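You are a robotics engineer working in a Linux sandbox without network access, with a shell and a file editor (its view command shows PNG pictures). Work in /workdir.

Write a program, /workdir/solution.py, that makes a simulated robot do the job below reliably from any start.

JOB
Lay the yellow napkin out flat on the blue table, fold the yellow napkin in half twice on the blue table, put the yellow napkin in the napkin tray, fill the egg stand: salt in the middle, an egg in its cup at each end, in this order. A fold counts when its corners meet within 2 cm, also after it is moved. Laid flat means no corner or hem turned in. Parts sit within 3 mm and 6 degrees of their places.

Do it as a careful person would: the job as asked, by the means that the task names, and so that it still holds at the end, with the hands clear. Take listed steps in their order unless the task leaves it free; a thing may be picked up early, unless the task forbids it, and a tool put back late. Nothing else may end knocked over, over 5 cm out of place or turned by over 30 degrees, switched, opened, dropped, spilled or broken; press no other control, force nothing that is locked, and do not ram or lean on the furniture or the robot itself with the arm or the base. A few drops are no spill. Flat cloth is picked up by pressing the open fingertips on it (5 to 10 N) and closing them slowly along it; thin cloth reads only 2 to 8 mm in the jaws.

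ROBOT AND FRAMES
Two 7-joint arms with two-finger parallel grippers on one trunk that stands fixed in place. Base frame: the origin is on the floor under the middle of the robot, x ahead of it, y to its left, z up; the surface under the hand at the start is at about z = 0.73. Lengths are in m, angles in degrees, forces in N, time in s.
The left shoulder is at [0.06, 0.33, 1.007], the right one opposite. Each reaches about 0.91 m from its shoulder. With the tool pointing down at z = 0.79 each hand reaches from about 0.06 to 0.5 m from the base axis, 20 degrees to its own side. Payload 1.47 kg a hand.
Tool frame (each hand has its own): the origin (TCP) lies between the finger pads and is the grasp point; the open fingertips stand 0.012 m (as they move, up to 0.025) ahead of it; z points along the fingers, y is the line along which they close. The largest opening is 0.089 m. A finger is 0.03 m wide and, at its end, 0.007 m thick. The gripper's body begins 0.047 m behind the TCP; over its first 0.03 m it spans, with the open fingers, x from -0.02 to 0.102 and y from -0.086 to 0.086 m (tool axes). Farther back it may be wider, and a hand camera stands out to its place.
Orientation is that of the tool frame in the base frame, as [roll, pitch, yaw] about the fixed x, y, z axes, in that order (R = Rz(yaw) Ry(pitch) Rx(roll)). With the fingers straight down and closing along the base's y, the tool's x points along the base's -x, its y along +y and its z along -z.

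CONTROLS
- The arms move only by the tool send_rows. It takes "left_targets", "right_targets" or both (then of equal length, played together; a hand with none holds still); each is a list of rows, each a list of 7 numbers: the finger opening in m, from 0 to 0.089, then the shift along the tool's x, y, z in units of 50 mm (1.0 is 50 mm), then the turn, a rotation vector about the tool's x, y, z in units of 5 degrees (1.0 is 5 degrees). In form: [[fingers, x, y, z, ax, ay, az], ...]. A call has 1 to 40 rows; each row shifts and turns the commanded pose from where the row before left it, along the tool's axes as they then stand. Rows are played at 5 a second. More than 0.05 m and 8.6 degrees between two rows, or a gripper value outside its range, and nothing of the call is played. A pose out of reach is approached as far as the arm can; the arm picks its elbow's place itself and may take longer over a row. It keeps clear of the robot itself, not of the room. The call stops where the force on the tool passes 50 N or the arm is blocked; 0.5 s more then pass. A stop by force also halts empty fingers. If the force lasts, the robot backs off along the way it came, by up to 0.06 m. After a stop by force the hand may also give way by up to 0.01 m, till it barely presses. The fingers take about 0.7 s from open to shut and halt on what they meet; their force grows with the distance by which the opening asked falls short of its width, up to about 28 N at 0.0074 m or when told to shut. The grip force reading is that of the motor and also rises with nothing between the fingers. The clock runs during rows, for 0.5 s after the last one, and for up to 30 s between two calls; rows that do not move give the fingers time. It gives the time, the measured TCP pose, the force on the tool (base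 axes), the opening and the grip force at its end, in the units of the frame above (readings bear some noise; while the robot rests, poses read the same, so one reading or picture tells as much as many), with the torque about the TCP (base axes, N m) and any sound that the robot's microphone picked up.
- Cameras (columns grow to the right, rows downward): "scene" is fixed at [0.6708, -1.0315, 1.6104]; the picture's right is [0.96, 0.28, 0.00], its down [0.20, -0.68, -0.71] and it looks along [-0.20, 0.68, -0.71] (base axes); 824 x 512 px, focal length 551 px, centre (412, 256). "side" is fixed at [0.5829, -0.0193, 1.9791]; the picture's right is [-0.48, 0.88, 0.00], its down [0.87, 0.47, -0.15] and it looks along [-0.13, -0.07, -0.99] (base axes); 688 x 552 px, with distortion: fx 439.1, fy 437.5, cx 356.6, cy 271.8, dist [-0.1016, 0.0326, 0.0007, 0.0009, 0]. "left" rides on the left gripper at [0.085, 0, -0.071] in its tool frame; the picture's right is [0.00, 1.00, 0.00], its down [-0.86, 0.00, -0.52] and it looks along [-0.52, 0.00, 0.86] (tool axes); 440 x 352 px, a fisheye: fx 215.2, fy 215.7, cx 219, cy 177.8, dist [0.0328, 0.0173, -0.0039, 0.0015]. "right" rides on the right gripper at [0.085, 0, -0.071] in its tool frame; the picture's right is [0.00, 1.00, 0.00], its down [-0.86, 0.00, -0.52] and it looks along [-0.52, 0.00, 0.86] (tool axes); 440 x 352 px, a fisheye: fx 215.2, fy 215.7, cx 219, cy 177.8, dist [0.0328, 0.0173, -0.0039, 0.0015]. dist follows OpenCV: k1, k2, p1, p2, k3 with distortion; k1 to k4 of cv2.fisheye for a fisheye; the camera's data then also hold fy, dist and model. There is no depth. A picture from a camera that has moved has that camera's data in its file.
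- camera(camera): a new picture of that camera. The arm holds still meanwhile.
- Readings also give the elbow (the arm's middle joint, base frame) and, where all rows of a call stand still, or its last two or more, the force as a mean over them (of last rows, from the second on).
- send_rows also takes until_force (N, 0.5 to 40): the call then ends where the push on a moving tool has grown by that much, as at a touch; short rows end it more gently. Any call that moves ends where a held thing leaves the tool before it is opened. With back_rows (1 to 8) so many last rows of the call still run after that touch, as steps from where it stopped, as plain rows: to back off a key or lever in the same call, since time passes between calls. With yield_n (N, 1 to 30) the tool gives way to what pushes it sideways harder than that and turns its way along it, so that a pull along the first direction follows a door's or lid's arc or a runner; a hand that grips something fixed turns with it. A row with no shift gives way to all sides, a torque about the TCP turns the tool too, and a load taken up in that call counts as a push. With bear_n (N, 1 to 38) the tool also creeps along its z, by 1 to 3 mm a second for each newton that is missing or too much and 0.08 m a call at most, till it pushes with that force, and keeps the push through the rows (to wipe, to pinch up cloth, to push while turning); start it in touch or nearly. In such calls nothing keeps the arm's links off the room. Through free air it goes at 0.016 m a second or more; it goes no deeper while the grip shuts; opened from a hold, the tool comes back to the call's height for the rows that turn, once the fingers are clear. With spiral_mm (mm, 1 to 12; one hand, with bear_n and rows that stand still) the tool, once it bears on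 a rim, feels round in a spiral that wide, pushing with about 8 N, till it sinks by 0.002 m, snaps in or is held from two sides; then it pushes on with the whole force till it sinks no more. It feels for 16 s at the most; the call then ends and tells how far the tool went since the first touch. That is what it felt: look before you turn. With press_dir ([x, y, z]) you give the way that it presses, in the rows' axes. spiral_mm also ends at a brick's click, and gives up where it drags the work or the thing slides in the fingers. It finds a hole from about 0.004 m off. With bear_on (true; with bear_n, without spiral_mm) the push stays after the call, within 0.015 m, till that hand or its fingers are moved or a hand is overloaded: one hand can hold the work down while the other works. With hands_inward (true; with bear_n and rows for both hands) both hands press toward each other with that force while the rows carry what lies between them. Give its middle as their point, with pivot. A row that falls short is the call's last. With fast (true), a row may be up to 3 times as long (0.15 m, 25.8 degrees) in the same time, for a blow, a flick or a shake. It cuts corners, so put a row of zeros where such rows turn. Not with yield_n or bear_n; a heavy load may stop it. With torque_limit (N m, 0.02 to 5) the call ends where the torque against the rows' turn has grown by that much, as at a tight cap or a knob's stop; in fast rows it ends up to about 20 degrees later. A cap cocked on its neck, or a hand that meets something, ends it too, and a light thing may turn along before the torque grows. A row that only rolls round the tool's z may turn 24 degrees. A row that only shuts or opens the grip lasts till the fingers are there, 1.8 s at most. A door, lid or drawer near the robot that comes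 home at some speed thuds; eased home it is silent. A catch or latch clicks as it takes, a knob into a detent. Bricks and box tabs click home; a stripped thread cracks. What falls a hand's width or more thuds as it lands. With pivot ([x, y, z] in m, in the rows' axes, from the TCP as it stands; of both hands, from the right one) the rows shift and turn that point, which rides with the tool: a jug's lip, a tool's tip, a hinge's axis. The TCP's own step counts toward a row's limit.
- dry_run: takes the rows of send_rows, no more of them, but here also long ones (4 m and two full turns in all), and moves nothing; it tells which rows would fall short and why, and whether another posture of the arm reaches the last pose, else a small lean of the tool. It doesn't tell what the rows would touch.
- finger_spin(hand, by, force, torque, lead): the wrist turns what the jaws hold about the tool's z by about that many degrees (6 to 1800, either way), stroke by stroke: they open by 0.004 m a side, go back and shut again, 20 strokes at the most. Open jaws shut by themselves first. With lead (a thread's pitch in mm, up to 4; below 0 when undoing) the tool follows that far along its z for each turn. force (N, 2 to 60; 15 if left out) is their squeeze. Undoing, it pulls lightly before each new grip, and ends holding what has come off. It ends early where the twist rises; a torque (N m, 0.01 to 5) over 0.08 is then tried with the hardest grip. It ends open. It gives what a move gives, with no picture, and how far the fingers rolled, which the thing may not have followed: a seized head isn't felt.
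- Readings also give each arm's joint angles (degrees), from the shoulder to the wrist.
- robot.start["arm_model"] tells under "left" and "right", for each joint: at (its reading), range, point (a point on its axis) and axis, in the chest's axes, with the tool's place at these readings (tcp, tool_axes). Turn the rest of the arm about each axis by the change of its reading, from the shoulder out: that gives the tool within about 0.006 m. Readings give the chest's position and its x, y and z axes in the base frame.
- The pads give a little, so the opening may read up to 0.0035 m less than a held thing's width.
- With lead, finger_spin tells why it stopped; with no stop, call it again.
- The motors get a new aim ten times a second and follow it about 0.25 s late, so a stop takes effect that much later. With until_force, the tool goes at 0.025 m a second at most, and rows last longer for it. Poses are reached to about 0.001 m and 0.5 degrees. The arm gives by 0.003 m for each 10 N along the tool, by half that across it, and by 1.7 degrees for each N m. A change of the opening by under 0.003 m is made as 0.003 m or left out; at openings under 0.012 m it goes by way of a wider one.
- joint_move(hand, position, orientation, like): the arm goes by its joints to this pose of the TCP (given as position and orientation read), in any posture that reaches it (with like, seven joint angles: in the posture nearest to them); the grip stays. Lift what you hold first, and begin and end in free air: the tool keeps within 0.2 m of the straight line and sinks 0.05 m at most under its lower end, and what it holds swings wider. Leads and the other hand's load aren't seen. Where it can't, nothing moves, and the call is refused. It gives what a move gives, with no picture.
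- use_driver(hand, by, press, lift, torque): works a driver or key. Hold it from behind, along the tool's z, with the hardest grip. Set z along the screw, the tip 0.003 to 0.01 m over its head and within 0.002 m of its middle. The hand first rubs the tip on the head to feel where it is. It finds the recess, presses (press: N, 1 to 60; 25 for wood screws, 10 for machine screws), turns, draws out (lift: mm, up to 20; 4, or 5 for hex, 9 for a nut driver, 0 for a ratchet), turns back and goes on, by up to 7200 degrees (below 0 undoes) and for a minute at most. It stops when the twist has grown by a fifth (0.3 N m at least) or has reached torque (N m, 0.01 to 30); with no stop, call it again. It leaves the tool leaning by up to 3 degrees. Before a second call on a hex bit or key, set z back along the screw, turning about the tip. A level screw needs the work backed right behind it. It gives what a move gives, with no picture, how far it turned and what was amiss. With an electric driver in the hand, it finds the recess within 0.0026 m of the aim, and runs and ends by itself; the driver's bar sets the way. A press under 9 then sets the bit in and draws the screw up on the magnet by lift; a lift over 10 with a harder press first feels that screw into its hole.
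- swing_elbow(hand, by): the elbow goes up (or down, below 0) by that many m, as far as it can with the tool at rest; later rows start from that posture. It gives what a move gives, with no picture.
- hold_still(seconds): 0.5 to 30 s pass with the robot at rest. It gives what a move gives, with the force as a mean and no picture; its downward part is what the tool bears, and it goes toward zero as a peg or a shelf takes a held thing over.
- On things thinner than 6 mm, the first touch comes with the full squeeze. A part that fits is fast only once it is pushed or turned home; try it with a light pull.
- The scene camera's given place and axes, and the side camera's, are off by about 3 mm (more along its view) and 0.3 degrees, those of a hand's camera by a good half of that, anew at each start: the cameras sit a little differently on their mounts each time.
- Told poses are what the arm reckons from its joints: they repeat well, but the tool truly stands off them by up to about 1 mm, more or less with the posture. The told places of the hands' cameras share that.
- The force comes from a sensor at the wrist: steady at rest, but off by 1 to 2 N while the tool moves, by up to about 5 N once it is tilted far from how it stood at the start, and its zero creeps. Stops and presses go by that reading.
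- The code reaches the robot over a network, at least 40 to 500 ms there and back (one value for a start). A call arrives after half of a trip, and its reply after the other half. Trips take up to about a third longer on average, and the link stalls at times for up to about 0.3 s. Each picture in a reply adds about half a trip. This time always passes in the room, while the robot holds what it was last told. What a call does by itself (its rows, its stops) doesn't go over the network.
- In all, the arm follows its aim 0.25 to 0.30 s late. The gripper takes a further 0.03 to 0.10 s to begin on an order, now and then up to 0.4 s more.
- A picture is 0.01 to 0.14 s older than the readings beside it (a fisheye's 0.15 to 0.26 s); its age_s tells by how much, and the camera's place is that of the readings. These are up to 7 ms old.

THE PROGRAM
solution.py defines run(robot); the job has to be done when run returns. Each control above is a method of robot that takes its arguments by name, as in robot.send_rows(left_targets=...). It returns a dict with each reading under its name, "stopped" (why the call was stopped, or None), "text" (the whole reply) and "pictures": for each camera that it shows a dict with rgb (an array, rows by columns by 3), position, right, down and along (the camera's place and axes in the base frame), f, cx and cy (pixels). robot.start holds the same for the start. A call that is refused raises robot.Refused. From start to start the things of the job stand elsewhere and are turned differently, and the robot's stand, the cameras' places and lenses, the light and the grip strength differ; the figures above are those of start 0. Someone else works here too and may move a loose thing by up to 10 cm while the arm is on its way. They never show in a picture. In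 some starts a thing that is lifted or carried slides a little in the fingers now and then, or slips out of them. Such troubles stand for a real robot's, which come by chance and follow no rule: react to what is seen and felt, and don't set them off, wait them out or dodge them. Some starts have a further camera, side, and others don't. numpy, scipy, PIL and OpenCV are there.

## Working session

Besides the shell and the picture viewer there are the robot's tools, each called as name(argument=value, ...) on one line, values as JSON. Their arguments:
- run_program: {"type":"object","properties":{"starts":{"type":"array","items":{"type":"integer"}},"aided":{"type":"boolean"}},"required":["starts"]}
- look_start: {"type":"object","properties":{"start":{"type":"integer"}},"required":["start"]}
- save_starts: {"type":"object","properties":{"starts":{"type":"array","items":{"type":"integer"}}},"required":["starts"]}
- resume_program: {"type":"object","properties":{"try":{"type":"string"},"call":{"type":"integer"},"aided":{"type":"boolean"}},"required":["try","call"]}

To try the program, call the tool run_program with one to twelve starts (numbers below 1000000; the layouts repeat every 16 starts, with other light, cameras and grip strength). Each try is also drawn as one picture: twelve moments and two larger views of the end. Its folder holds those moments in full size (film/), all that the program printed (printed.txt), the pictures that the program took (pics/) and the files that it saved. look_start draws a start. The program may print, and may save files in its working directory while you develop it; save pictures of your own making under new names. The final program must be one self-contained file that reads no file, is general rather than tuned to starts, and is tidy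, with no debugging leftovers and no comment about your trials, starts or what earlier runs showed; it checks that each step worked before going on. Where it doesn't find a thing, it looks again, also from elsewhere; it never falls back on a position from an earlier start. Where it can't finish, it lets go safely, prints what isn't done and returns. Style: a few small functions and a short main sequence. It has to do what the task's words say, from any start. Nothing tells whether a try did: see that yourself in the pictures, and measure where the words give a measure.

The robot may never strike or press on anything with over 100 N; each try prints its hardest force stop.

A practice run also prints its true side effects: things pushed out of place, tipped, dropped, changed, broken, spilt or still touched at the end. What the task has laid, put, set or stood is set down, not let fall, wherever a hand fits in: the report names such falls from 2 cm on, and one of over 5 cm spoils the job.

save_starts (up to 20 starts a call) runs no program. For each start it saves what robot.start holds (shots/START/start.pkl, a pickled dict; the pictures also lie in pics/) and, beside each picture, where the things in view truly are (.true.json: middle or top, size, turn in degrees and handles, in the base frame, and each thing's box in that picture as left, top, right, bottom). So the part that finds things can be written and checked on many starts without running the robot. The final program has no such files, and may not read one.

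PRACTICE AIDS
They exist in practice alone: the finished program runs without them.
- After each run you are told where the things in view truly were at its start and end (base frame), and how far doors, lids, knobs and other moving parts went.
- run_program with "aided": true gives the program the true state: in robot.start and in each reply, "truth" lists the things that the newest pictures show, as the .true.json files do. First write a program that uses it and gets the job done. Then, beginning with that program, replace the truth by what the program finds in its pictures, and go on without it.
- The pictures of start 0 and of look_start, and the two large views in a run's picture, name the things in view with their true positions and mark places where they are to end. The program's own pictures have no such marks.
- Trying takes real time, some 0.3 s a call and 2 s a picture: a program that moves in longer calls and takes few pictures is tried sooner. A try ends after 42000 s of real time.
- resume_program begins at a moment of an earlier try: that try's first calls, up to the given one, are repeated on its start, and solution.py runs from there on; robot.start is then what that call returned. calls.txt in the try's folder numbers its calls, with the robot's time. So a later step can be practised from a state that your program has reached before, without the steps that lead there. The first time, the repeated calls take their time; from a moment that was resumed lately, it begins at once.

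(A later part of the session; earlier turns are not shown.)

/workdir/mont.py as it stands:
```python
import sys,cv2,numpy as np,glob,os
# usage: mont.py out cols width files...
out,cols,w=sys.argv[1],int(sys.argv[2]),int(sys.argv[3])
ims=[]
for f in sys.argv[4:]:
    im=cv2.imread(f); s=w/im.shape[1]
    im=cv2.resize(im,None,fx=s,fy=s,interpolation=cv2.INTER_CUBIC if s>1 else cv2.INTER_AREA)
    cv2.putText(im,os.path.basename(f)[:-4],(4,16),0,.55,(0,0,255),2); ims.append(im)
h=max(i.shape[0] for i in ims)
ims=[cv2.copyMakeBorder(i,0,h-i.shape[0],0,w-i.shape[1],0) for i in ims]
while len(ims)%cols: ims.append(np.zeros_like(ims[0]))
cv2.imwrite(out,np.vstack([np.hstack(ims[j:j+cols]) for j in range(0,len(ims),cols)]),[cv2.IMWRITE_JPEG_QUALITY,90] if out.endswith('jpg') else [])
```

```bash
cd /workdir; cat src/d_things.py; sed -n 1,150p src/e_place.py
```

```text
# ---------------------------------------------------------------- finding the rigid things

BLOCKS = {'tray': (0.245, 0.245, 0.028), 'stand': (0.192, 0.068, 0.02), 'holder': (0.128, 0.056, 0.02)}
PROFILES = {                                              # (radius, height) from the foot up
    'cup': [(0.018, 0), (0.018, 0.008), (0.009, 0.014), (0.009, 0.019), (0.019, 0.026), (0.0235, 0.035), (0.025, 0.047)],
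    'salt': [(0.014, 0), (0.0155, 0.002), (0.0155, 0.048), (0.011, 0.052), (0.011, 0.061)],
    'egg': [(0.021 * np.sin(t) * (1 + 0.1 * np.cos(t)), 0.028 * (1 - np.cos(t))) for t in np.linspace(0, np.pi, 21)]}
RADIUS = {'cup': 0.025, 'egg': 0.021, 'salt': 0.0155}
WIDEST = {'cup': 0.047, 'egg': 0.028, 'salt': 0.049}      # height of the outline that is seen from above
WAIST = {'cup': 0.045, 'egg': 0.025, 'salt': 0.038}       # where the pads take a thing
LYING_TILT = {'cup': 80, 'egg': 92, 'salt': 90}
SEATS = {('holder', 'egg'): TABLE + 0.004, ('stand', 'salt'): TABLE + 0.0105,
         ('stand', 'cup'): TABLE + 0.0105, ('stand', 'egg'): TABLE + 0.035}
CIRCLE = np.array([heading(a) for a in range(0, 360, 4)])


def box(centre, size, yaw):
    a, b = heading(yaw) * size[0] / 2, heading(yaw + 90) * size[1] / 2
    return np.asarray(centre[:2]) + np.array([a + b, b - a, -a - b, a - b])


BODIES = {**{kind: np.array([at(r * way, z) for r, z in rings for way in CIRCLE[::3]]) for kind, rings in PROFILES.items()},
          **{kind: np.array([at(p, z) for p in box((0, 0), size, 0) for z in (0, size[2])]) for kind, size in BLOCKS.items()}}


def height(kind):
    return BODIES[kind][:, 2].max()


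class Thing:
    """A thing's kind and the place of its waist. A lying thing's yaw is the way in which its top lies."""

    def __init__(self, kind, xy, yaw=0.0, foot=TABLE, lying=False):
        self.kind, self.xy, self.yaw, self.foot, self.lying = kind, np.array(xy, float), yaw, foot, lying

    def axes(self):
        return turn(UP, self.yaw) @ turn((0, 1, 0), LYING_TILT[self.kind] if self.lying else 0)

    def waist(self):
        return at(self.xy, self.foot + (RADIUS[self.kind] if self.lying else WAIST.get(self.kind, 0)))

    def body(self):
        return (BODIES[self.kind] - UP * WAIST.get(self.kind, 0)) @ self.axes().T + self.waist()

    def top(self):
        return self.foot + (2 * RADIUS[self.kind] if self.lying else height(self.kind))

    def gap(self, points):
        """Distance of points on the table from this thing."""
        if self.kind in BLOCKS:
            return gap(box(self.xy, BLOCKS[self.kind], self.yaw), points)
        if self.lying:
            middle = self.xy + heading(self.yaw) * (height(self.kind) / 2 - WAIST[self.kind])
            return gap(box(middle, (height(self.kind), 2 * RADIUS[self.kind]), self.yaw), points)
        return np.linalg.norm(points - self.xy, axis=-1) - RADIUS[self.kind]


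def gap(polygon, points):
    """Distance of points from a convex counterclockwise polygon; below 0 inside it."""
    edges = np.roll(polygon, -1, 0) - polygon
    offsets = np.asarray(points)[..., None, :] - polygon
    share = np.clip((offsets * edges).sum(-1) / (edges ** 2).sum(-1), 0, 1)
    distance = np.linalg.norm(offsets - share[..., None] * edges, axis=-1).min(-1)
    return np.where((cross(edges, offsets) > 0).all(-1), -distance, distance)


def ramp(value, low, high):
    return np.clip((value - low) / (high - low), 0, 1)


def likeness(view, kind):
    """How much each place in the view has this kind's colour, from 0 to 1."""
    red, yellow, light = view.red, view.yellow, view.light
    brown = ramp(red, 0.1, 0.35) * ramp(yellow - 1.35 * red, 0.25, 0.05)
    pale = ramp(light, -0.55, -0.25) * ramp(red, 0.38, 0.28) * ramp(yellow, 0.45, 0.33)

    def with_gloss(blue):
        shine = cv2.morphologyEx(light, cv2.MORPH_TOPHAT, disc(5))
        return np.maximum(blue, ramp(shine, 0.15, 0.35) * ramp(red, 0.3, 0.2) * cv2.dilate(blue, disc(7)))
    return {'tray': lambda: brown * ramp(light, -1.6, -1.1) * ramp(yellow - red, -0.15, 0),
            'stand': lambda: brown * ramp(light, -0.1, -0.45),
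            'egg': lambda: ramp(red, 0.2, 0.36) * ramp(yellow - red, 0.22, 0.1) * ramp(light, -0.65, -0.35),
            'holder': lambda: ramp(yellow, 0.04, 0.17) * ramp(light, -1.1, -0.8) * ramp(yellow - red, 0.25, 0.15),
            'salt': lambda: pale * ramp(red + yellow, 0.05, 0.2),
            'cup': lambda: with_gloss(ramp(-yellow, 0.03, 0.2) * ramp(light, -2.2, -1.7) * ramp(light, 0.1, -0.2))}[kind]()


def spot(view, colour, kind, allowed):
    """How well a patch of this colour has the kind's size and shape at best, and the thing at that place in the view."""
    shrink = lambda image: cv2.resize(image.astype(np.float32), None, fx=0.25, fy=0.25, interpolation=cv2.INTER_AREA)
    xy, colour, allowed = shrink(view.xy), shrink(colour), shrink(allowed) > 0.5
    half = int(max(BLOCKS.get(kind, [0.05])) * 0.71 / (4 * view.cell)) + 4
    offsets = 4 * view.cell * (np.moveaxis(np.indices((2 * half + 1,) * 2), 0, -1) - half)
    choices = []
    for yaw in range(0, {'tray': 90, 'stand': 180, 'holder': 180}.get(kind, 1), 5):
        distance = Thing(kind, (0, 0), yaw).gap(offsets)
        inside, around = distance < 0, (distance > 0.006) & (distance < 0.016)
        score = allowed * cv2.filter2D(colour, -1, inside / inside.sum() - 0.6 * around / around.sum(), borderType=cv2.BORDER_CONSTANT)
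        choices.append((score.max(), Thing(kind, xy.reshape(-1, 2)[score.argmax()], yaw)))
    return best(choices)


def climb(merit, start, steps):
    """The highest merit near these values, and the values that give it."""
    count = len(start)
    result = optimize.minimize(lambda v: -merit(start + v * steps), np.zeros(count), method='Nelder-Mead', options=dict(
        initial_simplex=np.r_[np.zeros((1, count)), np.eye(count)] - 0.25, xatol=0.03, fatol=1e-3))
    return -result.fun, start + result.x * steps


def normals(ring):
    along = np.roll(ring, -1, 0) - np.roll(ring, 1, 0)
    return along[:, ::-1] * [1, -1] / np.linalg.norm(along, axis=1, keepdims=True)


def refine(view, colour, thing):
    """The thing shifted and turned till its silhouette lies on the colour's border, with the contrast there."""
    def placed(pose):
        return Thing(thing.kind, pose[:2], pose[2], thing.foot, thing.lying)

    def contrast(pose):
        ring = resample(view.silhouette(placed(pose).body()), 120)
        steps = normals(ring) * depth * np.array([0.3, 0.65, 1])[:, None, None]
        return np.mean(view.sample(colour, ring - steps) - view.sample(colour, ring + steps))
    pose = np.r_[thing.xy, thing.yaw]
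    for depth in (0.009, 0.003):
        merit, pose = climb(contrast, pose, depth * np.array([0.5, 0.5, 400]))
    return merit, placed(pose)


def settle(view, colour, rough, others):
    """Turns a place in the view into one on the table, or in a hole of the holder or the stand."""
    def standing_on(foot):
        shift = (view.lens[:2] - rough.xy) * (foot + 0.6 * height(rough.kind) - view.z) / (view.lens[2] - view.z)
        return Thing(rough.kind, rough.xy + shift, rough.yaw, foot)
    seats = [(hole, SEATS[block.kind, rough.kind]) for block in others if (block.kind, rough.kind) in SEATS for hole in holes(block)]
    foot = next((foot for hole, foot in seats if np.linalg.norm(standing_on(foot).xy - hole) < 0.018), TABLE)
    return refine(view, colour, standing_on(foot))[1]


def holes(block):
    return [block.xy + offset * heading(block.yaw % 180) for offset in {'holder': (-0.037, 0.037), 'stand': (0, -0.064, 0.064)}[block.kind]]


def find(view, kinds, allowed, known=()):
    """Finds these kinds one after the other, each in what the earlier ones leave unexplained."""
    found = list(known)
    napkin = morph(napkin_mask(view), cv2.MORPH_DILATE, 3)
    for kind in kinds:
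        colour = likeness(view, kind) * ~napkin
        rest = colour.copy()
        for other in found:
            if (other.kind, kind) not in SEATS and not ({kind, other.kind} == {'egg', 'cup'} and other.foot > TABLE):
                rest[view.covered(view.silhouette(other.body()), 0.003)] = 0
        match, thing = spot(view, rest, kind, allowed)
        if match > (0.2 if kind == 'stand' else 0.3):
            found.append(settle(view, rest if kind == 'salt' else colour, thing, found))
    return found[len(known):]


def colour_planes(view):
    return np.stack([2 * view.red, 2 * view.yellow, view.light])


def fit_outline(view, ring, pose):
    """Lays a closed outline onto the view's edges; gives how much of it lies on them, and its x, y and yaw."""
    ring, outward = ring @ [1, 1j], normals(ring) @ [1, 1j]
    grid = np.mgrid[-1:1:13j, -1:1:13j, -1:1:7j].reshape(3, -1).T
    for blur, reach, swing in ((0.002, 0.014, 45), (0.001, 0.004, 12), (0.0007, 0.0015, 4)):
        size = blur / view.cell
        slopes = sum(way * size * ndimage.gaussian_filter(colour_planes(view), (0, size, size), order) for way, order in ((1, (0, 1, 0)), (1j, (0, 0, 1))))
        slopes *= ~morph(view.light < -3.5, cv2.MORPH_DILATE, round(3 * size) + 3)
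        poses = pose + grid * (reach, reach, swing)
        spin = np.exp(1j * np.radians(poses[:, 2:]))
        cells = np.round(((poses[:, :2] - view.origin) @ [[1], [1j]] + spin * ring) / view.cell)
        across = (slopes[:, cells.real.astype(int), cells.imag.astype(int)] / (spin * outward)).real
        merit = np.tanh(np.linalg.norm(across, axis=0) / 0.14).mean(1)
        pose = poses[merit.argmax()]
    return merit.max(), pose


def fit_circle(pic, xy, z, radius):
    """How clearly a level circle shows near this place, and its centre."""
    view = Overhead(pic, xy, 0.06, z, 0.0005)
    merit, pose = fit_outline(view, radius * CIRCLE, np.r_[xy, 0])
    rings = (radius + np.arange(-0.004, 0.003, 0.0005))[:, None, None] * CIRCLE
    sharpness = lambda centre: sum((np.diff(view.sample(plane, centre + rings).mean(1)) ** 2).sum() for plane in colour_planes(view))
    return merit, climb(sharpness, pose[:2], 0.0015)[1]


def fit_from_above(pic, rough, floor):
    """The thing fitted closely, standing where it was seen or lying on this floor, with the merit of the fit."""
    kind, lowered = rough.kind, height(rough.kind) / 2 - WAIST[rough.kind]
    merit, centre = fit_circle(pic, rough.xy, rough.foot + WIDEST[kind], RADIUS[kind])
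    choices = [(merit + 0.06, Thing(kind, centre, foot=rough.foot))]
    view = Overhead(pic, rough.xy, 0.06, floor + RADIUS[kind] + 0.002, 0.0005)
    side = np.array(PROFILES[kind])[:, ::-1] - (height(kind) / 2, 0)
    for yaw in range(0, 360, 90):
        merit, pose = fit_outline(view, resample(np.r_[side * (1, -1), side[::-1]], 90), np.r_[rough.xy, yaw])
        choices.append((merit, Thing(kind, pose[:2] - lowered * heading(pose[2]), pose[2], floor, lying=True)))
    return best(choices)


def table_edges(pic):
    """The x of the table's front edge and the y of its left edge."""
    view = Overhead(pic, (0.5, 0.1), np.array([0.35, 0.5]), cell=0.002)
    blue = morph((np.abs(view.red + view.yellow) < 0.16) & (view.light > -0.8), cv2.MORPH_OPEN, 7)
    blue |= morph(napkin_mask(view), cv2.MORPH_DILATE, 1)
    labels, count = ndimage.label(blue)
    if count == 0:
        raise Failed('the blue table is not in view')
    table = labels == np.bincount(labels[blue]).argmax()
    front = np.percentile(table.argmax(0)[table.any(0)], 40)
    left = np.percentile((table.shape[1] - 1 - table[:, ::-1].argmax(1))[table.any(1)], 80)
    return view.origin + view.cell * np.array([front + 3, left])


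# ---------------------------------------------------------------- the table and what stands on it

SMALL = ['stand', 'holder', 'egg', 'egg', 'cup', 'cup', 'salt']
CLEAR = 0.865                                             # TCP height that passes over everything


def eye(xy, height, yaw):
    """The pose from which a hand's camera sees a place clear of its own fingers."""
    return at(xy + heading(yaw) * (0.085 - 0.27 * height), TABLE + height - 0.071), down(yaw), OPEN


class Table:
    """The table's front and left edges, and the rigid things on it."""

    def __init__(self, arms):
        arms.travel({h: ((0.33, 0.27 * SIDE[h], 1.08), down(0), OPEN) for h in HANDS})
        self.front, self.left = table_edges(arms.picture('left'))
        self.things = []
        self.survey(arms, {'left': SMALL, 'right': ['tray']})

    def spot(self, from_front, from_left):
        return np.array([self.front + from_front, self.left - from_left])

    def all(self, kind):
        return [t for t in self.things if t.kind == kind]

    def one(self, kind):
        return self.all(kind)[0]

    def on_top(self, xy):
        return (xy[..., 0] > self.front - 0.005) & (xy[..., 0] < self.front + 0.55) & (np.abs(self.left - 0.51 - xy[..., 1]) < 0.5)

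    def survey(self, arms, wanted):
        """Finds the kinds wanted of each hand's camera, from further places if need be."""
        middles = {'left': self.spot(0.18, 0.23), 'right': self.spot(0.23, 0.76)}
        for shift, yaw in (((0, 0), 0), ((0.02, 0), 90), ((-0.04, 0.08), 45), ((0.04, 0.14), 135)):
            arms.travel({h: eye(middles[h] + np.multiply(shift, (1, -SIDE[h])), 0.4, yaw * SIDE[h]) for h in wanted})
            for hand, kinds in wanted.items():
                view = Overhead(arms.picture(hand), middles[hand], 0.34)
                self.things = [t for t in self.things if t.kind not in kinds]
                self.things += find(view, kinds, self.on_top(view.xy), self.things)
            wanted = {h: kinds for h, kinds in wanted.items() if any(len(self.all(k)) < kinds.count(k) for k in kinds)}
            if not wanted:
                return
        raise Failed('not everything was found on the table')

    def room(self, xy, skip=None):
        """Free table around these places."""
        return np.min([t.gap(xy) for t in self.things if t is not skip], 0)

    def leeway(self, points, skip=()):
        """How near these points in space come to the things, or to the cabinet at the table's left end."""
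        beside = lambda t: np.abs(t.gap(points[:, :2]) + 0.003) - 0.003 if t.kind == 'tray' else t.gap(points[:, :2])
        gaps = [np.maximum(beside(t), points[:, 2] - t.top()) for t in self.things if t not in skip]
        return np.min([*gaps, np.maximum(self.left - points[:, 1], points[:, 2] - 0.9)])

    def floor(self, xy, margin, skip=()):
        """The height of what lies under these places, or within the margin of them."""
        return np.max([np.where(t.gap(xy) < margin, t.top(), TABLE) for t in self.things if t not in skip], 0)


class Patch:
    """A square of table for the napkin, with its own axes: away from the robot, and to the left."""

    def __init__(self, centre, yaw):
        self.centre, self.yaw = np.asarray(centre), yaw
        self.away, self.left = heading(yaw), heading(yaw + 90)
        self.corners = box(centre, (CLOTH, CLOTH), yaw)

    def point(self, away, left):
        return self.centre + away * self.away + left * self.left


def choose_patch(table):
    """The best place for the open napkin between the things that have to stay."""
    centres = table.spot(0, 0) + np.mgrid[0.175:0.28:0.01, -0.58:-0.36:0.005].reshape(2, -1).T
    fixed = np.concatenate([resample(box(t.xy, BLOCKS[t.kind], t.yaw), 40) for t in table.things if t.kind in BLOCKS])
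    loose = np.array([t.xy for t in table.things if t.kind not in BLOCKS])
    choices = []
    for yaw in range(-16, 17, 4):
        outside = lambda points: np.abs((points - centres[:, None]) @ np.c_[heading(yaw), heading(yaw + 90)]).max(-1) - CLOTH / 2
        depth = box((0, 0), (CLOTH, CLOTH), yaw)[:, 0].max()
        room, edge = outside(fixed).min(1), centres[:, 0] - depth - table.front
        merit = (np.minimum(room, 0.02) + 0.2 * np.minimum(room, 0.05) + np.minimum(edge, 0.02) - 0.0002 * abs(yaw)
                 - 0.002 * (outside(loose) < 0.06).sum(1) - 0.15 * np.maximum(0, centres[:, 0] + depth - 0.68))
        choices.append((merit.max(), Patch(centres[merit.argmax()], yaw)))
    return best(choices)[1]


# ---------------------------------------------------------------- moving cups, eggs and salt

DEPTH = {'cup': 0.009, 'egg': 0.018, 'salt': 0.017}       # of a thing's waist ahead of the TCP
SQUEEZE = 0.006
RIMS = {'salt': (TABLE + 0.02, 0.0165), 'cup': (TABLE + 0.02, 0.019), 'egg': (TABLE + 0.0575, 0.025)}     # of what takes each
PROBES = np.array([(0, 0, 0), (1.6, 0, 0), (-1.6, 0, 0), (0, 1.4, 0), (0, -1.4, 0), (3.2, 0, 0), (-3.2, 0, 0)]) / 1000


def rise(arms):
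    return {'left': (at(arms.position('left'), max(CLEAR, arms.position('left')[2])),)}


def look_down(arms, xy, yaw=180):
    """A picture from the left camera, right above this place."""
    p = at(xy + 0.085 * heading(yaw), CLEAR)
    arms.travel(rise(arms), {'left': (p, reaching('left', p, yaw), 0.02)}, {})
    return arms.picture('left')


def find_rim(arms, table, kind, index, yaw=180):
    """The middle of the hole or cup in the stand that is to take this kind; looks for the stand anew if it is not there."""
    for attempt in range(3):
        stand = table.one('stand')
        hole = holes(stand)[index]
        merit, centre = fit_circle(look_down(arms, hole, yaw), hole, *RIMS[kind])
        log('rim', kind, index, merit, (centre - hole) * 1000)
        if merit > 0.68:
            stand.xy += centre - hole
            return centre
        table.survey(arms, {'left': SMALL})
    raise Failed(f'the place for the {kind} in the egg stand is not to be seen')


def calibrate(arms, table):
    """Finds how the left camera sits on its mount: its error turns with the hand, the stand does not."""
    first, second = (find_rim(arms, table, 'salt', 0, yaw) for yaw in (90, 270))
    if np.linalg.norm(second - first) < 0.014:
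        arms.lens_offset['left'] += down(90).T @ at(second - first, 0) / 2
    log('lens', arms.lens_offset['left'] * 1000)


def locate(arms, table, thing):
    """Fits a thing closely from right above it, following it if it has moved; False if it is not seen."""
    others, loose = [t for t in table.things if t is not thing], [t for t in table.things if t.kind in RADIUS]
    for attempt in range(4):
        aim, pic = thing.xy, look_down(arms, thing.xy)
        view = Overhead(pic, aim, 0.2, thing.waist()[2])
        guesses = [thing] + find(view, [thing.kind], table.on_top(view.xy) & (np.linalg.norm(view.xy - aim, axis=-1) < 0.15), others)
        merit, found = best(fit_from_above(pic, guess, table.floor(guess.xy, 0, loose)) for guess in guesses)
        note_things(arms, view, [found], merit)
        vars(thing).update(vars(found))
        if np.linalg.norm(thing.xy - aim) < 0.009:
            return merit > 0.5
    return False


def still_there(arms, thing):
    view = Overhead(arms.picture('left'), thing.xy, 0.09, thing.waist()[2])
    contrast, seen = refine(view, likeness(view, thing.kind), thing)
```

```bash
cd /workdir; for k in 69 70 73 74 75 78 79; do echo "=== $k"; python3 dev/folds.py runs/040_start$k | grep -v "corners\|hung\|look \|lifted\| view \|PATCH\| close \|tips\| aim " | cut -c1-130; done
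```

```text
=== 69
== runs/040_start69
209.9 FLAT
213.8 FOLD ([0.018, 0.018]), bite=0.026, reach=0.019) out 0.040 lane [0.274, -0.023] 0 span 0.284
213.8 before 464 (316,-163,12) (383,144,13) (705,89,1) (636,-235,1)
226.6 pinch [7.6, 1.9] [1.5, 1.9]
246.9 released 334 (331,-195,3) (325,124,21) (320,139,2) (321,-194,1)
249.9 HALF 13 [334, 165, 346, 170] [1, 5, 3, 6]
249.9 SLIDE -85 [94, -15]
267.1 STOP stopped in row 2 (left hand): the arm was blocked (forearm on the other arm)
267.1 slid 334 (323,13,4) (642,53,18) (654,59,6) (323,23,1)
274.4 FOLD ([0.022, 0.016]), bite=0.029, reach=0.021) out 0.040 lane [0.274, -0.043] 0 span 0.126
274.4 before 333 (323,13,4) (642,54,18) (653,60,6) (323,23,1)
285.8 pinch [1.9, 2.3] [1.9, 2.3]
305.6 released 181 (308,37,1) (322,41,4) (287,-31,1) (419,-106,2)
308.2 QUARTER 15 [170, 183, 170, 164] [3, 15, 4, 1]
331.6 pinch [4.2] [4.2]
352.4 UNFOLD 91 14
352.4     spread(arms, table, patch, outline, *choose_bar(arms, table, patch, outline, choices, False), force=4)                  
=== 70
== runs/040_start70
152.3 SHORT {'left': [-0.005, 0.001, -0.003], 'right': [0.011, -0.013, -0.002]} []
154.9 SHORT {'left': [0.003, -0.016, 0.016], 'right': [-0.022, 0.025, 0.005]} []
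222.2 FLAT
225.2 FOLD ([0.018, 0.018]), bite=0.026, reach=0.019) out 0.040 lane [0.362, -0.078] 0 span 0.296
225.2 before 462 (788,21,1) (468,101,1) (406,-229,1) (737,-274,1)
235.3 pinch [4.0, 2.0] [2.0, 2.0]
251.8 released 334 (402,89,1) (406,87,4) (404,-245,1) (403,-240,1)
254.1 HALF 11 [334, 150, 342, 152] [0, 2, 2, 5]
254.1 SLIDE -85 [100, -21]
269.4 slid 332 (731,0,1) (730,-1,6) (402,-42,3) (406,-40,2)
275.3 FOLD ([0.022, 0.016]), bite=0.029, reach=0.021) out 0.040 lane [0.362, -0.098] 0 span 0.108
275.3 before 332 (731,0,1) (730,-1,6) (402,-42,3) (406,-40,2)
285.0 pinch [2.0, 8.9] [2.0, 9.2]
301.1 released 171 (351,-110,-7) (401,0,7) (399,-5,5) (521,-89,1)
303.3 QUARTER 56 [194, 224, 181, 193] [10, 2, 30, 0]
322.2 pinch [3.3, 4.0] [3.3, 2.6]
354.7 pinch [3.3, 2.6] [2.3, 2.6]
388.1 pinch [2.3, 8.9] [2.3, 8.9]
420.7 pinch [9.2, 2.0] [2.0, 2.0]
452.7 pinch [8.9, 4.3] [8.9, 2.0]
471.2 FLAT
474.2 FOLD ([0.018, 0.018]), bite=0.026, reach=0.019) out 0.040 lane [0.362, -0.078] 0 span 0.287
474.2 before 473 (400,-245,1) (445,78,9) (777,41,5) (729,-274,8)
483.6 pinch [1.7, 2.3] [1.7, 2.3]
499.9 released 327 (402,-230,1) (392,84,20) (395,97,5) (401,-229,1)
502.2 HALF 14 [346, 163, 347, 163] [12, 3, 5, 9]
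502.2 SLIDE -85 [104, -34]
517.9 slid 319 (401,-44,1) (703,18,17) (713,20,5) (402,-43,1)
523.7 FOLD ([0.022, 0.016]), bite=0.029, reach=0.021) out 0.040 lane [0.362, -0.098] 0 span 0.118
523.7 before 319 (401,-44,1) (703,18,17) (713,20,5) (402,-43,1)
534.4 pinch [3.6, 5.9] [2.6, 2.3]
551.3 released 27 (408,-37,5) (411,-27,1) (405,-29,6) (407,-53,6)
557.1 QUARTER 12 [170, 174, 170, 158] [1, 12, 3, 2]
568.9 IN TRAY 260 yaw -43.436 59.150 [-76, 300]
568.9 NUDGE [33, -3] -54.150
583.6 slid 25 (527,-8,5) (536,-4,1) (531,0,6) (514,-16,5)
594.6 IN TRAY 266 yaw -95.571 7.028 [-44, 293]
594.6 STOW tray [560, -406] 77.402 cost 42.248 yaws -95.669 -57.710 final 44.888
609.1 pinch [4.3] [4.3]
619.1 stowed 27 (528,-305,12) (535,-294,9) (528,-295,14) (519,-316,7)
629.1 IN TRAY 158 yaw -67.175 18.953 [172, 39]
629.1 STOW tray [399, -434] 3.871 cost 134.216 yaws -67.490 -131.581 final 44.548
643.4 pinch [4.3] [4.3]
656.0 stowed 36 (475,-387,20) (493,-400,7) (494,-393,7) (465,-381,20)
668.2 IN TRAY 87 yaw -143.146 50.016 [-147, -44]
668.2   File "solution.py", line 1607, in stow     yaw = tow(arms, table, patch, outline, yaw)   File "solution.py", line 1591, in
=== 73
== runs/040_start73
181.5 FLAT
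184.8 FOLD ([0.018, 0.018]), bite=0.026, reach=0.019) out 0.040 lane [0.32, -0.059] 4 span 0.286
184.8 before 448 (667,86,22) (352,94,1) (343,-223,12) (659,-230,12)
195.0 pinch [2.0, 2.0] [2.0, 2.0]
212.1 released 328 (365,109,1) (366,104,2) (382,-218,16) (392,-212,1)
214.2 HALF 10 [332, 154, 343, 160] [6, 0, 2, 7]
214.2 SLIDE -85 [68, -12]
229.9 slid 328 (664,41,1) (658,39,2) (340,-9,15) (346,-20,1)
239.2 FOLD ([0.022, 0.016]), bite=0.05, reach=0.032) out 0.040 lane [0.32, -0.059] 0 span 0.107
239.2 before 328 (664,41,1) (658,39,2) (340,-9,15) (346,-20,1)
249.8 pinch [3.1, 4.5] [2.8, 2.0]
266.0 released 25 (374,21,14) (383,21,12) (367,19,10) (375,-1,3)
268.3 QUARTER 8 [166, 176, 161, 161] [1, 8, 2, 4]
279.1 IN TRAY 284 yaw -44.050 44.991 [-130, 311]
279.1 NUDGE [17, -34] -39.991
291.7 slid 25 (454,16,14) (461,10,12) (447,19,11) (441,-2,3)
298.5 IN TRAY 265 yaw -83.156 6.055 [-114, 279]
298.5 STOW tray [572, -368] 789 cost 41.948 yaws -83.249 -44.320 final 44.892
313.2 pinch [5.3] [2.8]
323.1 stowed 30 (513,-291,17) (521,-290,18) (505,-295,23) (503,-312,8)
334.9 IN TRAY -22 yaw -45.421 43.668 [5, 0]
334.9 in 30 (513,-291,17) (521,-290,18) (505,-295,23) (503,-312,8)
497.6 end 30 (513,-291,17) (521,-290,18) (505,-295,23) (503,-312,8)
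=== 74
== runs/040_start74
199.8 FLAT
203.6 FOLD ([0.018, 0.018]), bite=0.026, reach=0.019) out 0.040 lane [0.368, -0.19] 4 span 0.292
203.6 before 465 (722,-341,13) (399,-344,1) (397,-17,1) (731,-19,1)
214.1 pinch [8.8, 2.4] [8.8, 2.4]
232.4 released 326 (433,-351,1) (434,-351,2) (402,-27,1) (404,-26,1)
234.8 HALF 10 [337, 154, 343, 160] [6, 7, 2, 3]
234.8 SLIDE -85 [78, -4]
251.1 slid 327 (393,-146,1) (393,-147,2) (713,-84,1) (714,-85,1)
257.9 FOLD ([0.022, 0.016]), bite=0.05, reach=0.032) out 0.040 lane [0.368, -0.185] 0 span 0.105
257.9 before 327 (393,-146,1) (393,-147,2) (713,-84,1) (714,-85,1)
269.3 pinch [3.6, 4.8] [3.2, 4.4]
272.8 SHORT {'left': [0.141, -0.003, -0.009], 'right': [0.15, -0.003, -0.016]} ['right hand out of reach, approached as far as the
275.1 SHORT {'left': [-0.064, 0.001, 0.226], 'right': [-0.039, 0.002, 0.209]} ['right hand out of reach, approached as far as the 
284.0 released 24 (384,-89,13) (384,-80,7) (404,-82,1) (385,-90,1)
286.6 SHORT {'left': [-0.001, -0.014, 0.01], 'right': [-0.004, 0.017, 0.003]} []
291.2 QUARTER 33 [201, 117, 134, 124] [11, 26, 4, 4]
306.3 pinch [1.6] [1.6]
315.6 STOP stopped in row 25 (left hand): the arm was blocked
316.7 STOP stopped in row 2 (left hand): the arm was blocked (hand on something outside)
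317.8 STOP stopped in row 2 (left hand): the arm was blocked
320.8 UNFOLD 95 203
336.3 pinch [4.8, 2.4] [2.0, 2.4]
368.6 pinch [4.4, 4.4] [2.0, 1.6]
405.3 pinch [1.6, 1.6] [1.6, 1.6]
421.6 FLAT
421.6 SLIDE -1.494 [18, 1]
435.9 slid 470 (399,-355,1) (729,-344,12) (731,-23,8) (408,-32,16)
442.4 FOLD ([0.018, 0.018]), bite=0.026, reach=0.019) out 0.040 lane [0.368, -0.19] 4 span 0.281
442.4 before 470 (399,-355,1) (729,-344,12) (731,-23,8) (408,-32,16)
453.3 pinch [5.2, 2.4] [2.0, 2.4]
471.4 released 328 (445,-343,2) (444,-347,1) (398,-22,1) (416,-29,29)
473.8 HALF 15 [335, 156, 348, 169] [1, 3, 3, 8]
473.8 SLIDE -85 [69, -15]
490.4 slid 324 (392,-147,2) (388,-146,1) (698,-53,1) (695,-72,28)
497.5 FOLD ([0.022, 0.016]), bite=0.05, reach=0.032) out 0.040 lane [0.368, -0.185] 0 span 0.108
497.5 before 324 (392,-147,2) (388,-146,1) (698,-53,1) (695,-72,28)
508.8 pinch [2.7, 6.4] [2.7, 4.0]
527.1 released 15 (426,-103,7) (430,-112,7) (417,-104,7) (421,-101,1)
529.7 QUARTER 8 [176, 159, 170, 158] [3, 4, 4, 2]
541.9 IN TRAY 299 yaw -46.838 47.675 [-134, 327]
541.9 NUDGE [-9, -63] -14.675
555.6 slid 16 (439,-148,6) (441,-158,6) (430,-148,7) (434,-145,1)
567.4 IN TRAY 248 yaw -59.855 34.644 [-141, 267]
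567.4 STOW tray [630, -507] 85.501 cost 26.911 yaws -59.904 -55.548 final 38.951
583.0 pinch [4.8] [4.4]
593.6 stowed 13 (619,-400,15) (612,-405,12) (609,-396,14) (614,-393,9)
605.9 IN TRAY 92 yaw -71.512 18.850 [26, 105]
605.9 STOW tray [625, -604] -362 cost 82.145 yaws -71.301 -135.126 final 45.236
616.9 BLOCKED [array([1.37415283e-03, 4.26873024e-05, 1.64000000e-02])]
626.9 IN TRAY 92 yaw -71.032 19.310 [26, 105]
626.9 STOW tray [625, -604] -341 cost 81.207 yaws -70.827 -135.108 final 45.234
637.3 BLOCKED [array([ 1, 0,  16    ])]
646.5 IN TRAY 89 yaw -73.074 19.677 [28, 102]
646.5 STOW tray [624, -600] -2.751 cost 82.608 yaws -72.863 -137.514 final 45.237
656.6 BLOCKED [array([ 1, -1,  17    ])]
667.3 IN TRAY 97 yaw -72.763 21.315 [30, 111]
667.3 STOW tray [622, -610] -4.079 cost 82.859 yaws -72.557 -138.841 final 45.238
677.9 BLOCKED [array([6.04929044e-04, 3.91368843e-06, 1.71000000e-02])]
687.9 IN TRAY 92 yaw -70.778 19.583 [26, 105]
687.9 STOW tray [625, -604] -362 cost 80.608 yaws -70.577 -135.130 final 45.232
703.9 pinch [4.0] [4.0]
715.0 STOP stopped in row 5 (right hand): the force on the tool passed its limit at 50 N (the readings are from after the stop)
715.0 stowed 13 (720,-590,11) (716,-585,10) (726,-581,11) (729,-587,7)
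716.6 STOP stopped in row 2 (right hand): the force on the tool passed its limit at 50 N (the readings are from after the stop)
730.7   File "solution.py", line 1610, in stow     outline = view_napkin(arms, table, arms.position('right')[:2])   File "solution
=== 75
== runs/040_start75
196.7 FLAT
199.6 FOLD ([0.018, 0.018]), bite=0.026, reach=0.019) out 0.040 lane [0.366, -0.058] 0 span 0.298
199.6 before 460 (397,-220,1) (395,113,1) (720,107,1) (704,-218,10)
208.5 pinch [2.8, 3.2] [2.4, 2.0]
224.3 released 334 (412,-210,1) (420,121,3) (417,120,1) (414,-213,1)
226.2 HALF 8 [167, 342, 167, 337] [5, 5, 3, 4]
226.2 SLIDE -85 [64, -12]
242.3 slid 332 (389,9,2) (717,35,3) (715,39,1) (386,9,1)
247.8 FOLD ([0.022, 0.016]), bite=0.029, reach=0.021) out 0.040 lane [0.366, -0.058] 0 span 0.116
247.8 before 332 (389,9,2) (717,35,3) (715,39,1) (386,9,1)
256.7 pinch [2.0, 2.4] [2.0, 2.4]
272.1 released 21 (419,46,7) (429,45,2) (431,43,3) (424,27,1)
274.3 QUARTER 8 [176, 172, 171, 169] [8, 3, 1, 2]
285.2 IN TRAY 339 yaw -49.500 38.312 [-86, 363]
285.2 NUDGE [311, -120] -83.312
299.6 slid 19 (865,-60,6) (868,-70,2) (866,-72,3) (849,-68,1)
310.3 IN TRAY 279 yaw -122.043 55.747 [229, 244]
310.3 STOW tray [579, -402] 2.211 cost 13.681 yaws -122.080 -132.827 final 44.963
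324.1 pinch [4.1] [4.1]
333.8 stowed 28 (653,-322,14) (671,-330,13) (669,-330,13) (644,-324,7)
341.6 IN TRAY 67 yaw -135.688 43.979 [1, 104]
341.6 STOW tray [580, -502] 333 cost 100.611 yaws -135.874 -44.948 final 44.720
356.7 pinch [4.8] [2.8]
367.9 stowed 33 (522,-463,10) (529,-442,12) (529,-444,12) (521,-474,7)
379.2   File "solution.py", line 1610, in stow     outline = view_napkin(arms, table, arms.position('right')[:2])   File "solution
=== 78
== runs/040_start78
179.2 STOP stopped in row 8 (right hand): the held thing left the tool
179.2 LOST ONE
257.0 FLAT
259.8 FOLD ([0.018, 0.018]), bite=0.026, reach=0.019) out 0.040 lane [0.37, -0.034] 0 span 0.298
259.8 before 466 (406,-217,11) (400,112,1) (730,118,6) (730,-201,4)
268.8 pinch [7.7, 7.2] [1.7, 7.2]
284.5 released 327 (405,-187,16) (405,122,3) (401,140,6) (400,-183,8)
287.4 HALF 10 [164, 343, 167, 334] [4, 4, 5, 2]
287.4 SLIDE -85 [80, -8]
302.8 slid 327 (394,29,16) (701,57,2) (719,62,6) (399,33,7)
309.2 FOLD ([0.022, 0.016]), bite=0.05, reach=0.032) out 0.040 lane [0.37, -0.034] 0 span 0.127
309.2 before 327 (394,29,16) (701,57,2) (719,62,6) (399,33,7)
319.7 pinch [10.3, 6.0] [10.3, 2.4]
328.1 FOLD ([0.022, 0.016]), bite=0.05, reach=0.032) out 0.040 lane [0.37, -0.034] 0 span 0.115
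328.1 before 321 (402,31,25) (703,57,2) (721,62,6) (407,27,13)
338.6 pinch [5.5, 6.7] [3.1, 3.1]
353.9 released 34 (417,53,12) (451,48,10) (434,53,10) (430,36,10)
356.0 QUARTER 8 [156, 168, 156, 171] [8, 3, 2, 5]
366.8 IN TRAY 391 yaw -50.077 15.844 [-126, 380]
366.8 NUDGE [243, -70] -60.844
381.8 slid 34 (759,24,10) (774,-7,10) (769,10,10) (754,5,9)
392.0 IN TRAY 285 yaw -105.247 50.734 [120, 315]
392.0 STOW tray [628, -405] 24.019 cost 6.166 yaws -105.262 -110.995 final 44.986
406.5 pinch [2.9] [2.9]
416.1 stowed 46 (677,-308,22) (695,-349,12) (694,-332,8) (675,-311,19)
425.6 IN TRAY 253 yaw -119.242 54.612 [267, 101]
425.6 STOW tray [365, -511] 6.146 cost 92.186 yaws -119.543 -129.169 final 44.685
433.7 BLOCKED [array([1, 1, 25    ])]
443.9 IN TRAY 258 yaw -121.152 50.190 [270, 107]
443.9 STOW tray [361, -516] 8.658 cost 93.878 yaws -121.462 -126.660 final 44.682
452.4 BLOCKED [array([ 1.40174253e-04, -5.04508387e-05,  2.47000000e-02])]
462.9 IN TRAY 255 yaw -119.515 54.940 [268, 100]
462.9 STOW tray [364, -510] 5.545 cost 92.449 yaws -119.816 -129.771 final 44.684
471.3 BLOCKED [array([1, 0, 24    ])]
480.5 IN TRAY 116 yaw -118.645 42.644 [-43, 138]
480.5   File "solution.py", line 1607, in stow     yaw = tow(arms, table, patch, outline, yaw)   File "solution.py", line 1591, in
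=== 79
== runs/040_start79
209.7 FLAT
212.4 FOLD ([0.018, 0.018]), bite=0.026, reach=0.019) out 0.040 lane [0.364, -0.115] 0 span 0.294
212.4 before 463 (393,-287,1) (712,-270,17) (714,47,14) (390,46,2)
222.1 pinch [1.9, 2.3] [1.9, 2.3]
238.9 released 331 (415,-275,4) (416,-269,1) (410,54,1) (417,56,3)
241.6 HALF 12 [165, 345, 168, 332] [6, 3, 4, 5]
241.6 SLIDE -85 [66, -7]
257.6 slid 331 (383,-54,4) (389,-55,1) (710,-20,1) (713,-27,3)
263.8 FOLD ([0.022, 0.016]), bite=0.05, reach=0.032) out 0.040 lane [0.364, -0.115] 0 span 0.112
263.8 before 331 (383,-54,4) (389,-55,1) (710,-20,1) (713,-27,3)
274.0 pinch [8.0, 4.9] [8.0, 4.9]
282.2 FOLD ([0.022, 0.016]), bite=0.05, reach=0.032) out 0.040 lane [0.364, -0.115] 0 span 0.121
282.2 before 308 (401,-51,2) (404,-52,1) (706,-24,1) (708,-31,3)
292.1 pinch [4.6, 7.6] [4.6, 7.6]
306.9 released 36 (428,-25,2) (429,-26,1) (418,-42,1) (438,-14,11)
309.0 QUARTER 14 [156, 169, 165, 182] [4, 11, 2, 6]
328.2 pinch [10.3] [10.3]
344.8 UNFOLD 62 188
358.1 pinch [1.9, 1.1] [1.9, 1.5]
389.3 pinch [2.7, 2.3] [2.7, 2.3]
421.1 pinch [1.5, 4.2] [1.5, 1.9]
454.5 pinch [1.9, 10.6] [1.9, 10.6]
486.0 pinch [2.3, 1.9] [2.3, 1.9]
520.2 pinch [10.6, 3.4] [10.6, 1.9]
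549.6 pinch [1.9, 2.7] [1.9, 1.9]
578.7 pinch [2.3, 1.9] [2.3, 1.9]
597.4 FLAT
601.0 FOLD ([0.018, 0.018]), bite=0.026, reach=0.019) out 0.040 lane [0.364, -0.115] 0 span 0.293
601.0 before 472 (726,-284,9) (398,-278,1) (392,49,1) (719,46,11)
609.8 pinch [1.5, 2.3] [1.5, 2.3]
625.0 released 329 (375,-283,1) (403,-279,2) (389,42,10) (390,46,1)
627.3 HALF 12 [169, 345, 151, 334] [4, 6, 4, 1]
627.3 SLIDE -85 [93, 3]
642.2 slid 331 (383,-41,1) (390,-68,2) (710,-24,8) (714,-25,1)
647.6 FOLD ([0.022, 0.016]), bite=0.05, reach=0.032) out 0.040 lane [0.364, -0.115] 0 span 0.124
647.6 before 331 (383,-41,1) (390,-68,2) (710,-24,8) (714,-25,1)
657.6 pinch [3.4, 5.3] [3.4, 2.3]
672.4 released 24 (412,-40,1) (410,-55,7) (420,-34,2) (418,-36,7)
674.5 QUARTER 8 [166, 162, 166, 163] [8, 2, 4, 3]
685.5 IN TRAY 338 yaw -46.793 77.472 [-163, 360]
685.5 NUDGE [96, -6] -32.472
698.9 slid 26 (554,-15,1) (548,-27,8) (570,-15,2) (567,-16,7)
709.8 IN TRAY 296 yaw -79.592 44.720 [-69, 354]
709.8 STOW tray [654, -477] 55.688 cost 875 yaws -79.589 -79.309 final 45.003
724.1 pinch [4.6] [3.4]
734.9 stowed 39 (644,-369,10) (633,-386,12) (668,-368,11) (662,-370,14)
742.0 IN TRAY 154 yaw -83.247 80.108 [-40, 161]
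742.0   File "solution.py", line 1607, in stow     yaw = tow(arms, table, patch, outline, yaw)   File "solution.py", line 1591, in
```

```bash
cd /workdir; ls runs/040_start75 | head -60; python3 mont.py v/m.jpg 4 450 runs/040_start*/close_*.png; ls runs/040_start*/close_*.png
```

```text
calls.txt
close_18.png
film
film.png
log.txt
nap_03.png
nap_04.png
nap_05.png
nap_06.png
nap_07.png
nap_08.png
nap_12.png
nap_13.png
nap_17.png
nap_19.png
nap_20.png
nap_21.png
nap_22.png
nap_23.png
nap_24.png
nap_25.png
peek_09_lift.png
peek_14_lift.png
pics
printed.txt
shot_10_lookleft.png
shot_11_lookright.png
shot_15_lookleft.png
shot_16_lookright.png
solution.py
thing_01.png
thing_02.png
runs/040_start64/close_21.png
runs/040_start64/close_35.png
runs/040_start65/close_20.png
runs/040_start67/close_22.png
runs/040_start68/close_19.png
runs/040_start68/close_34.png
runs/040_start69/close_18.png
runs/040_start70/close_19.png
runs/040_start70/close_35.png
runs/040_start73/close_17.png
runs/040_start74/close_31.png
runs/040_start75/close_18.png
runs/040_start78/close_22.png
runs/040_start79/close_19.png
runs/040_start79/close_38.png
```

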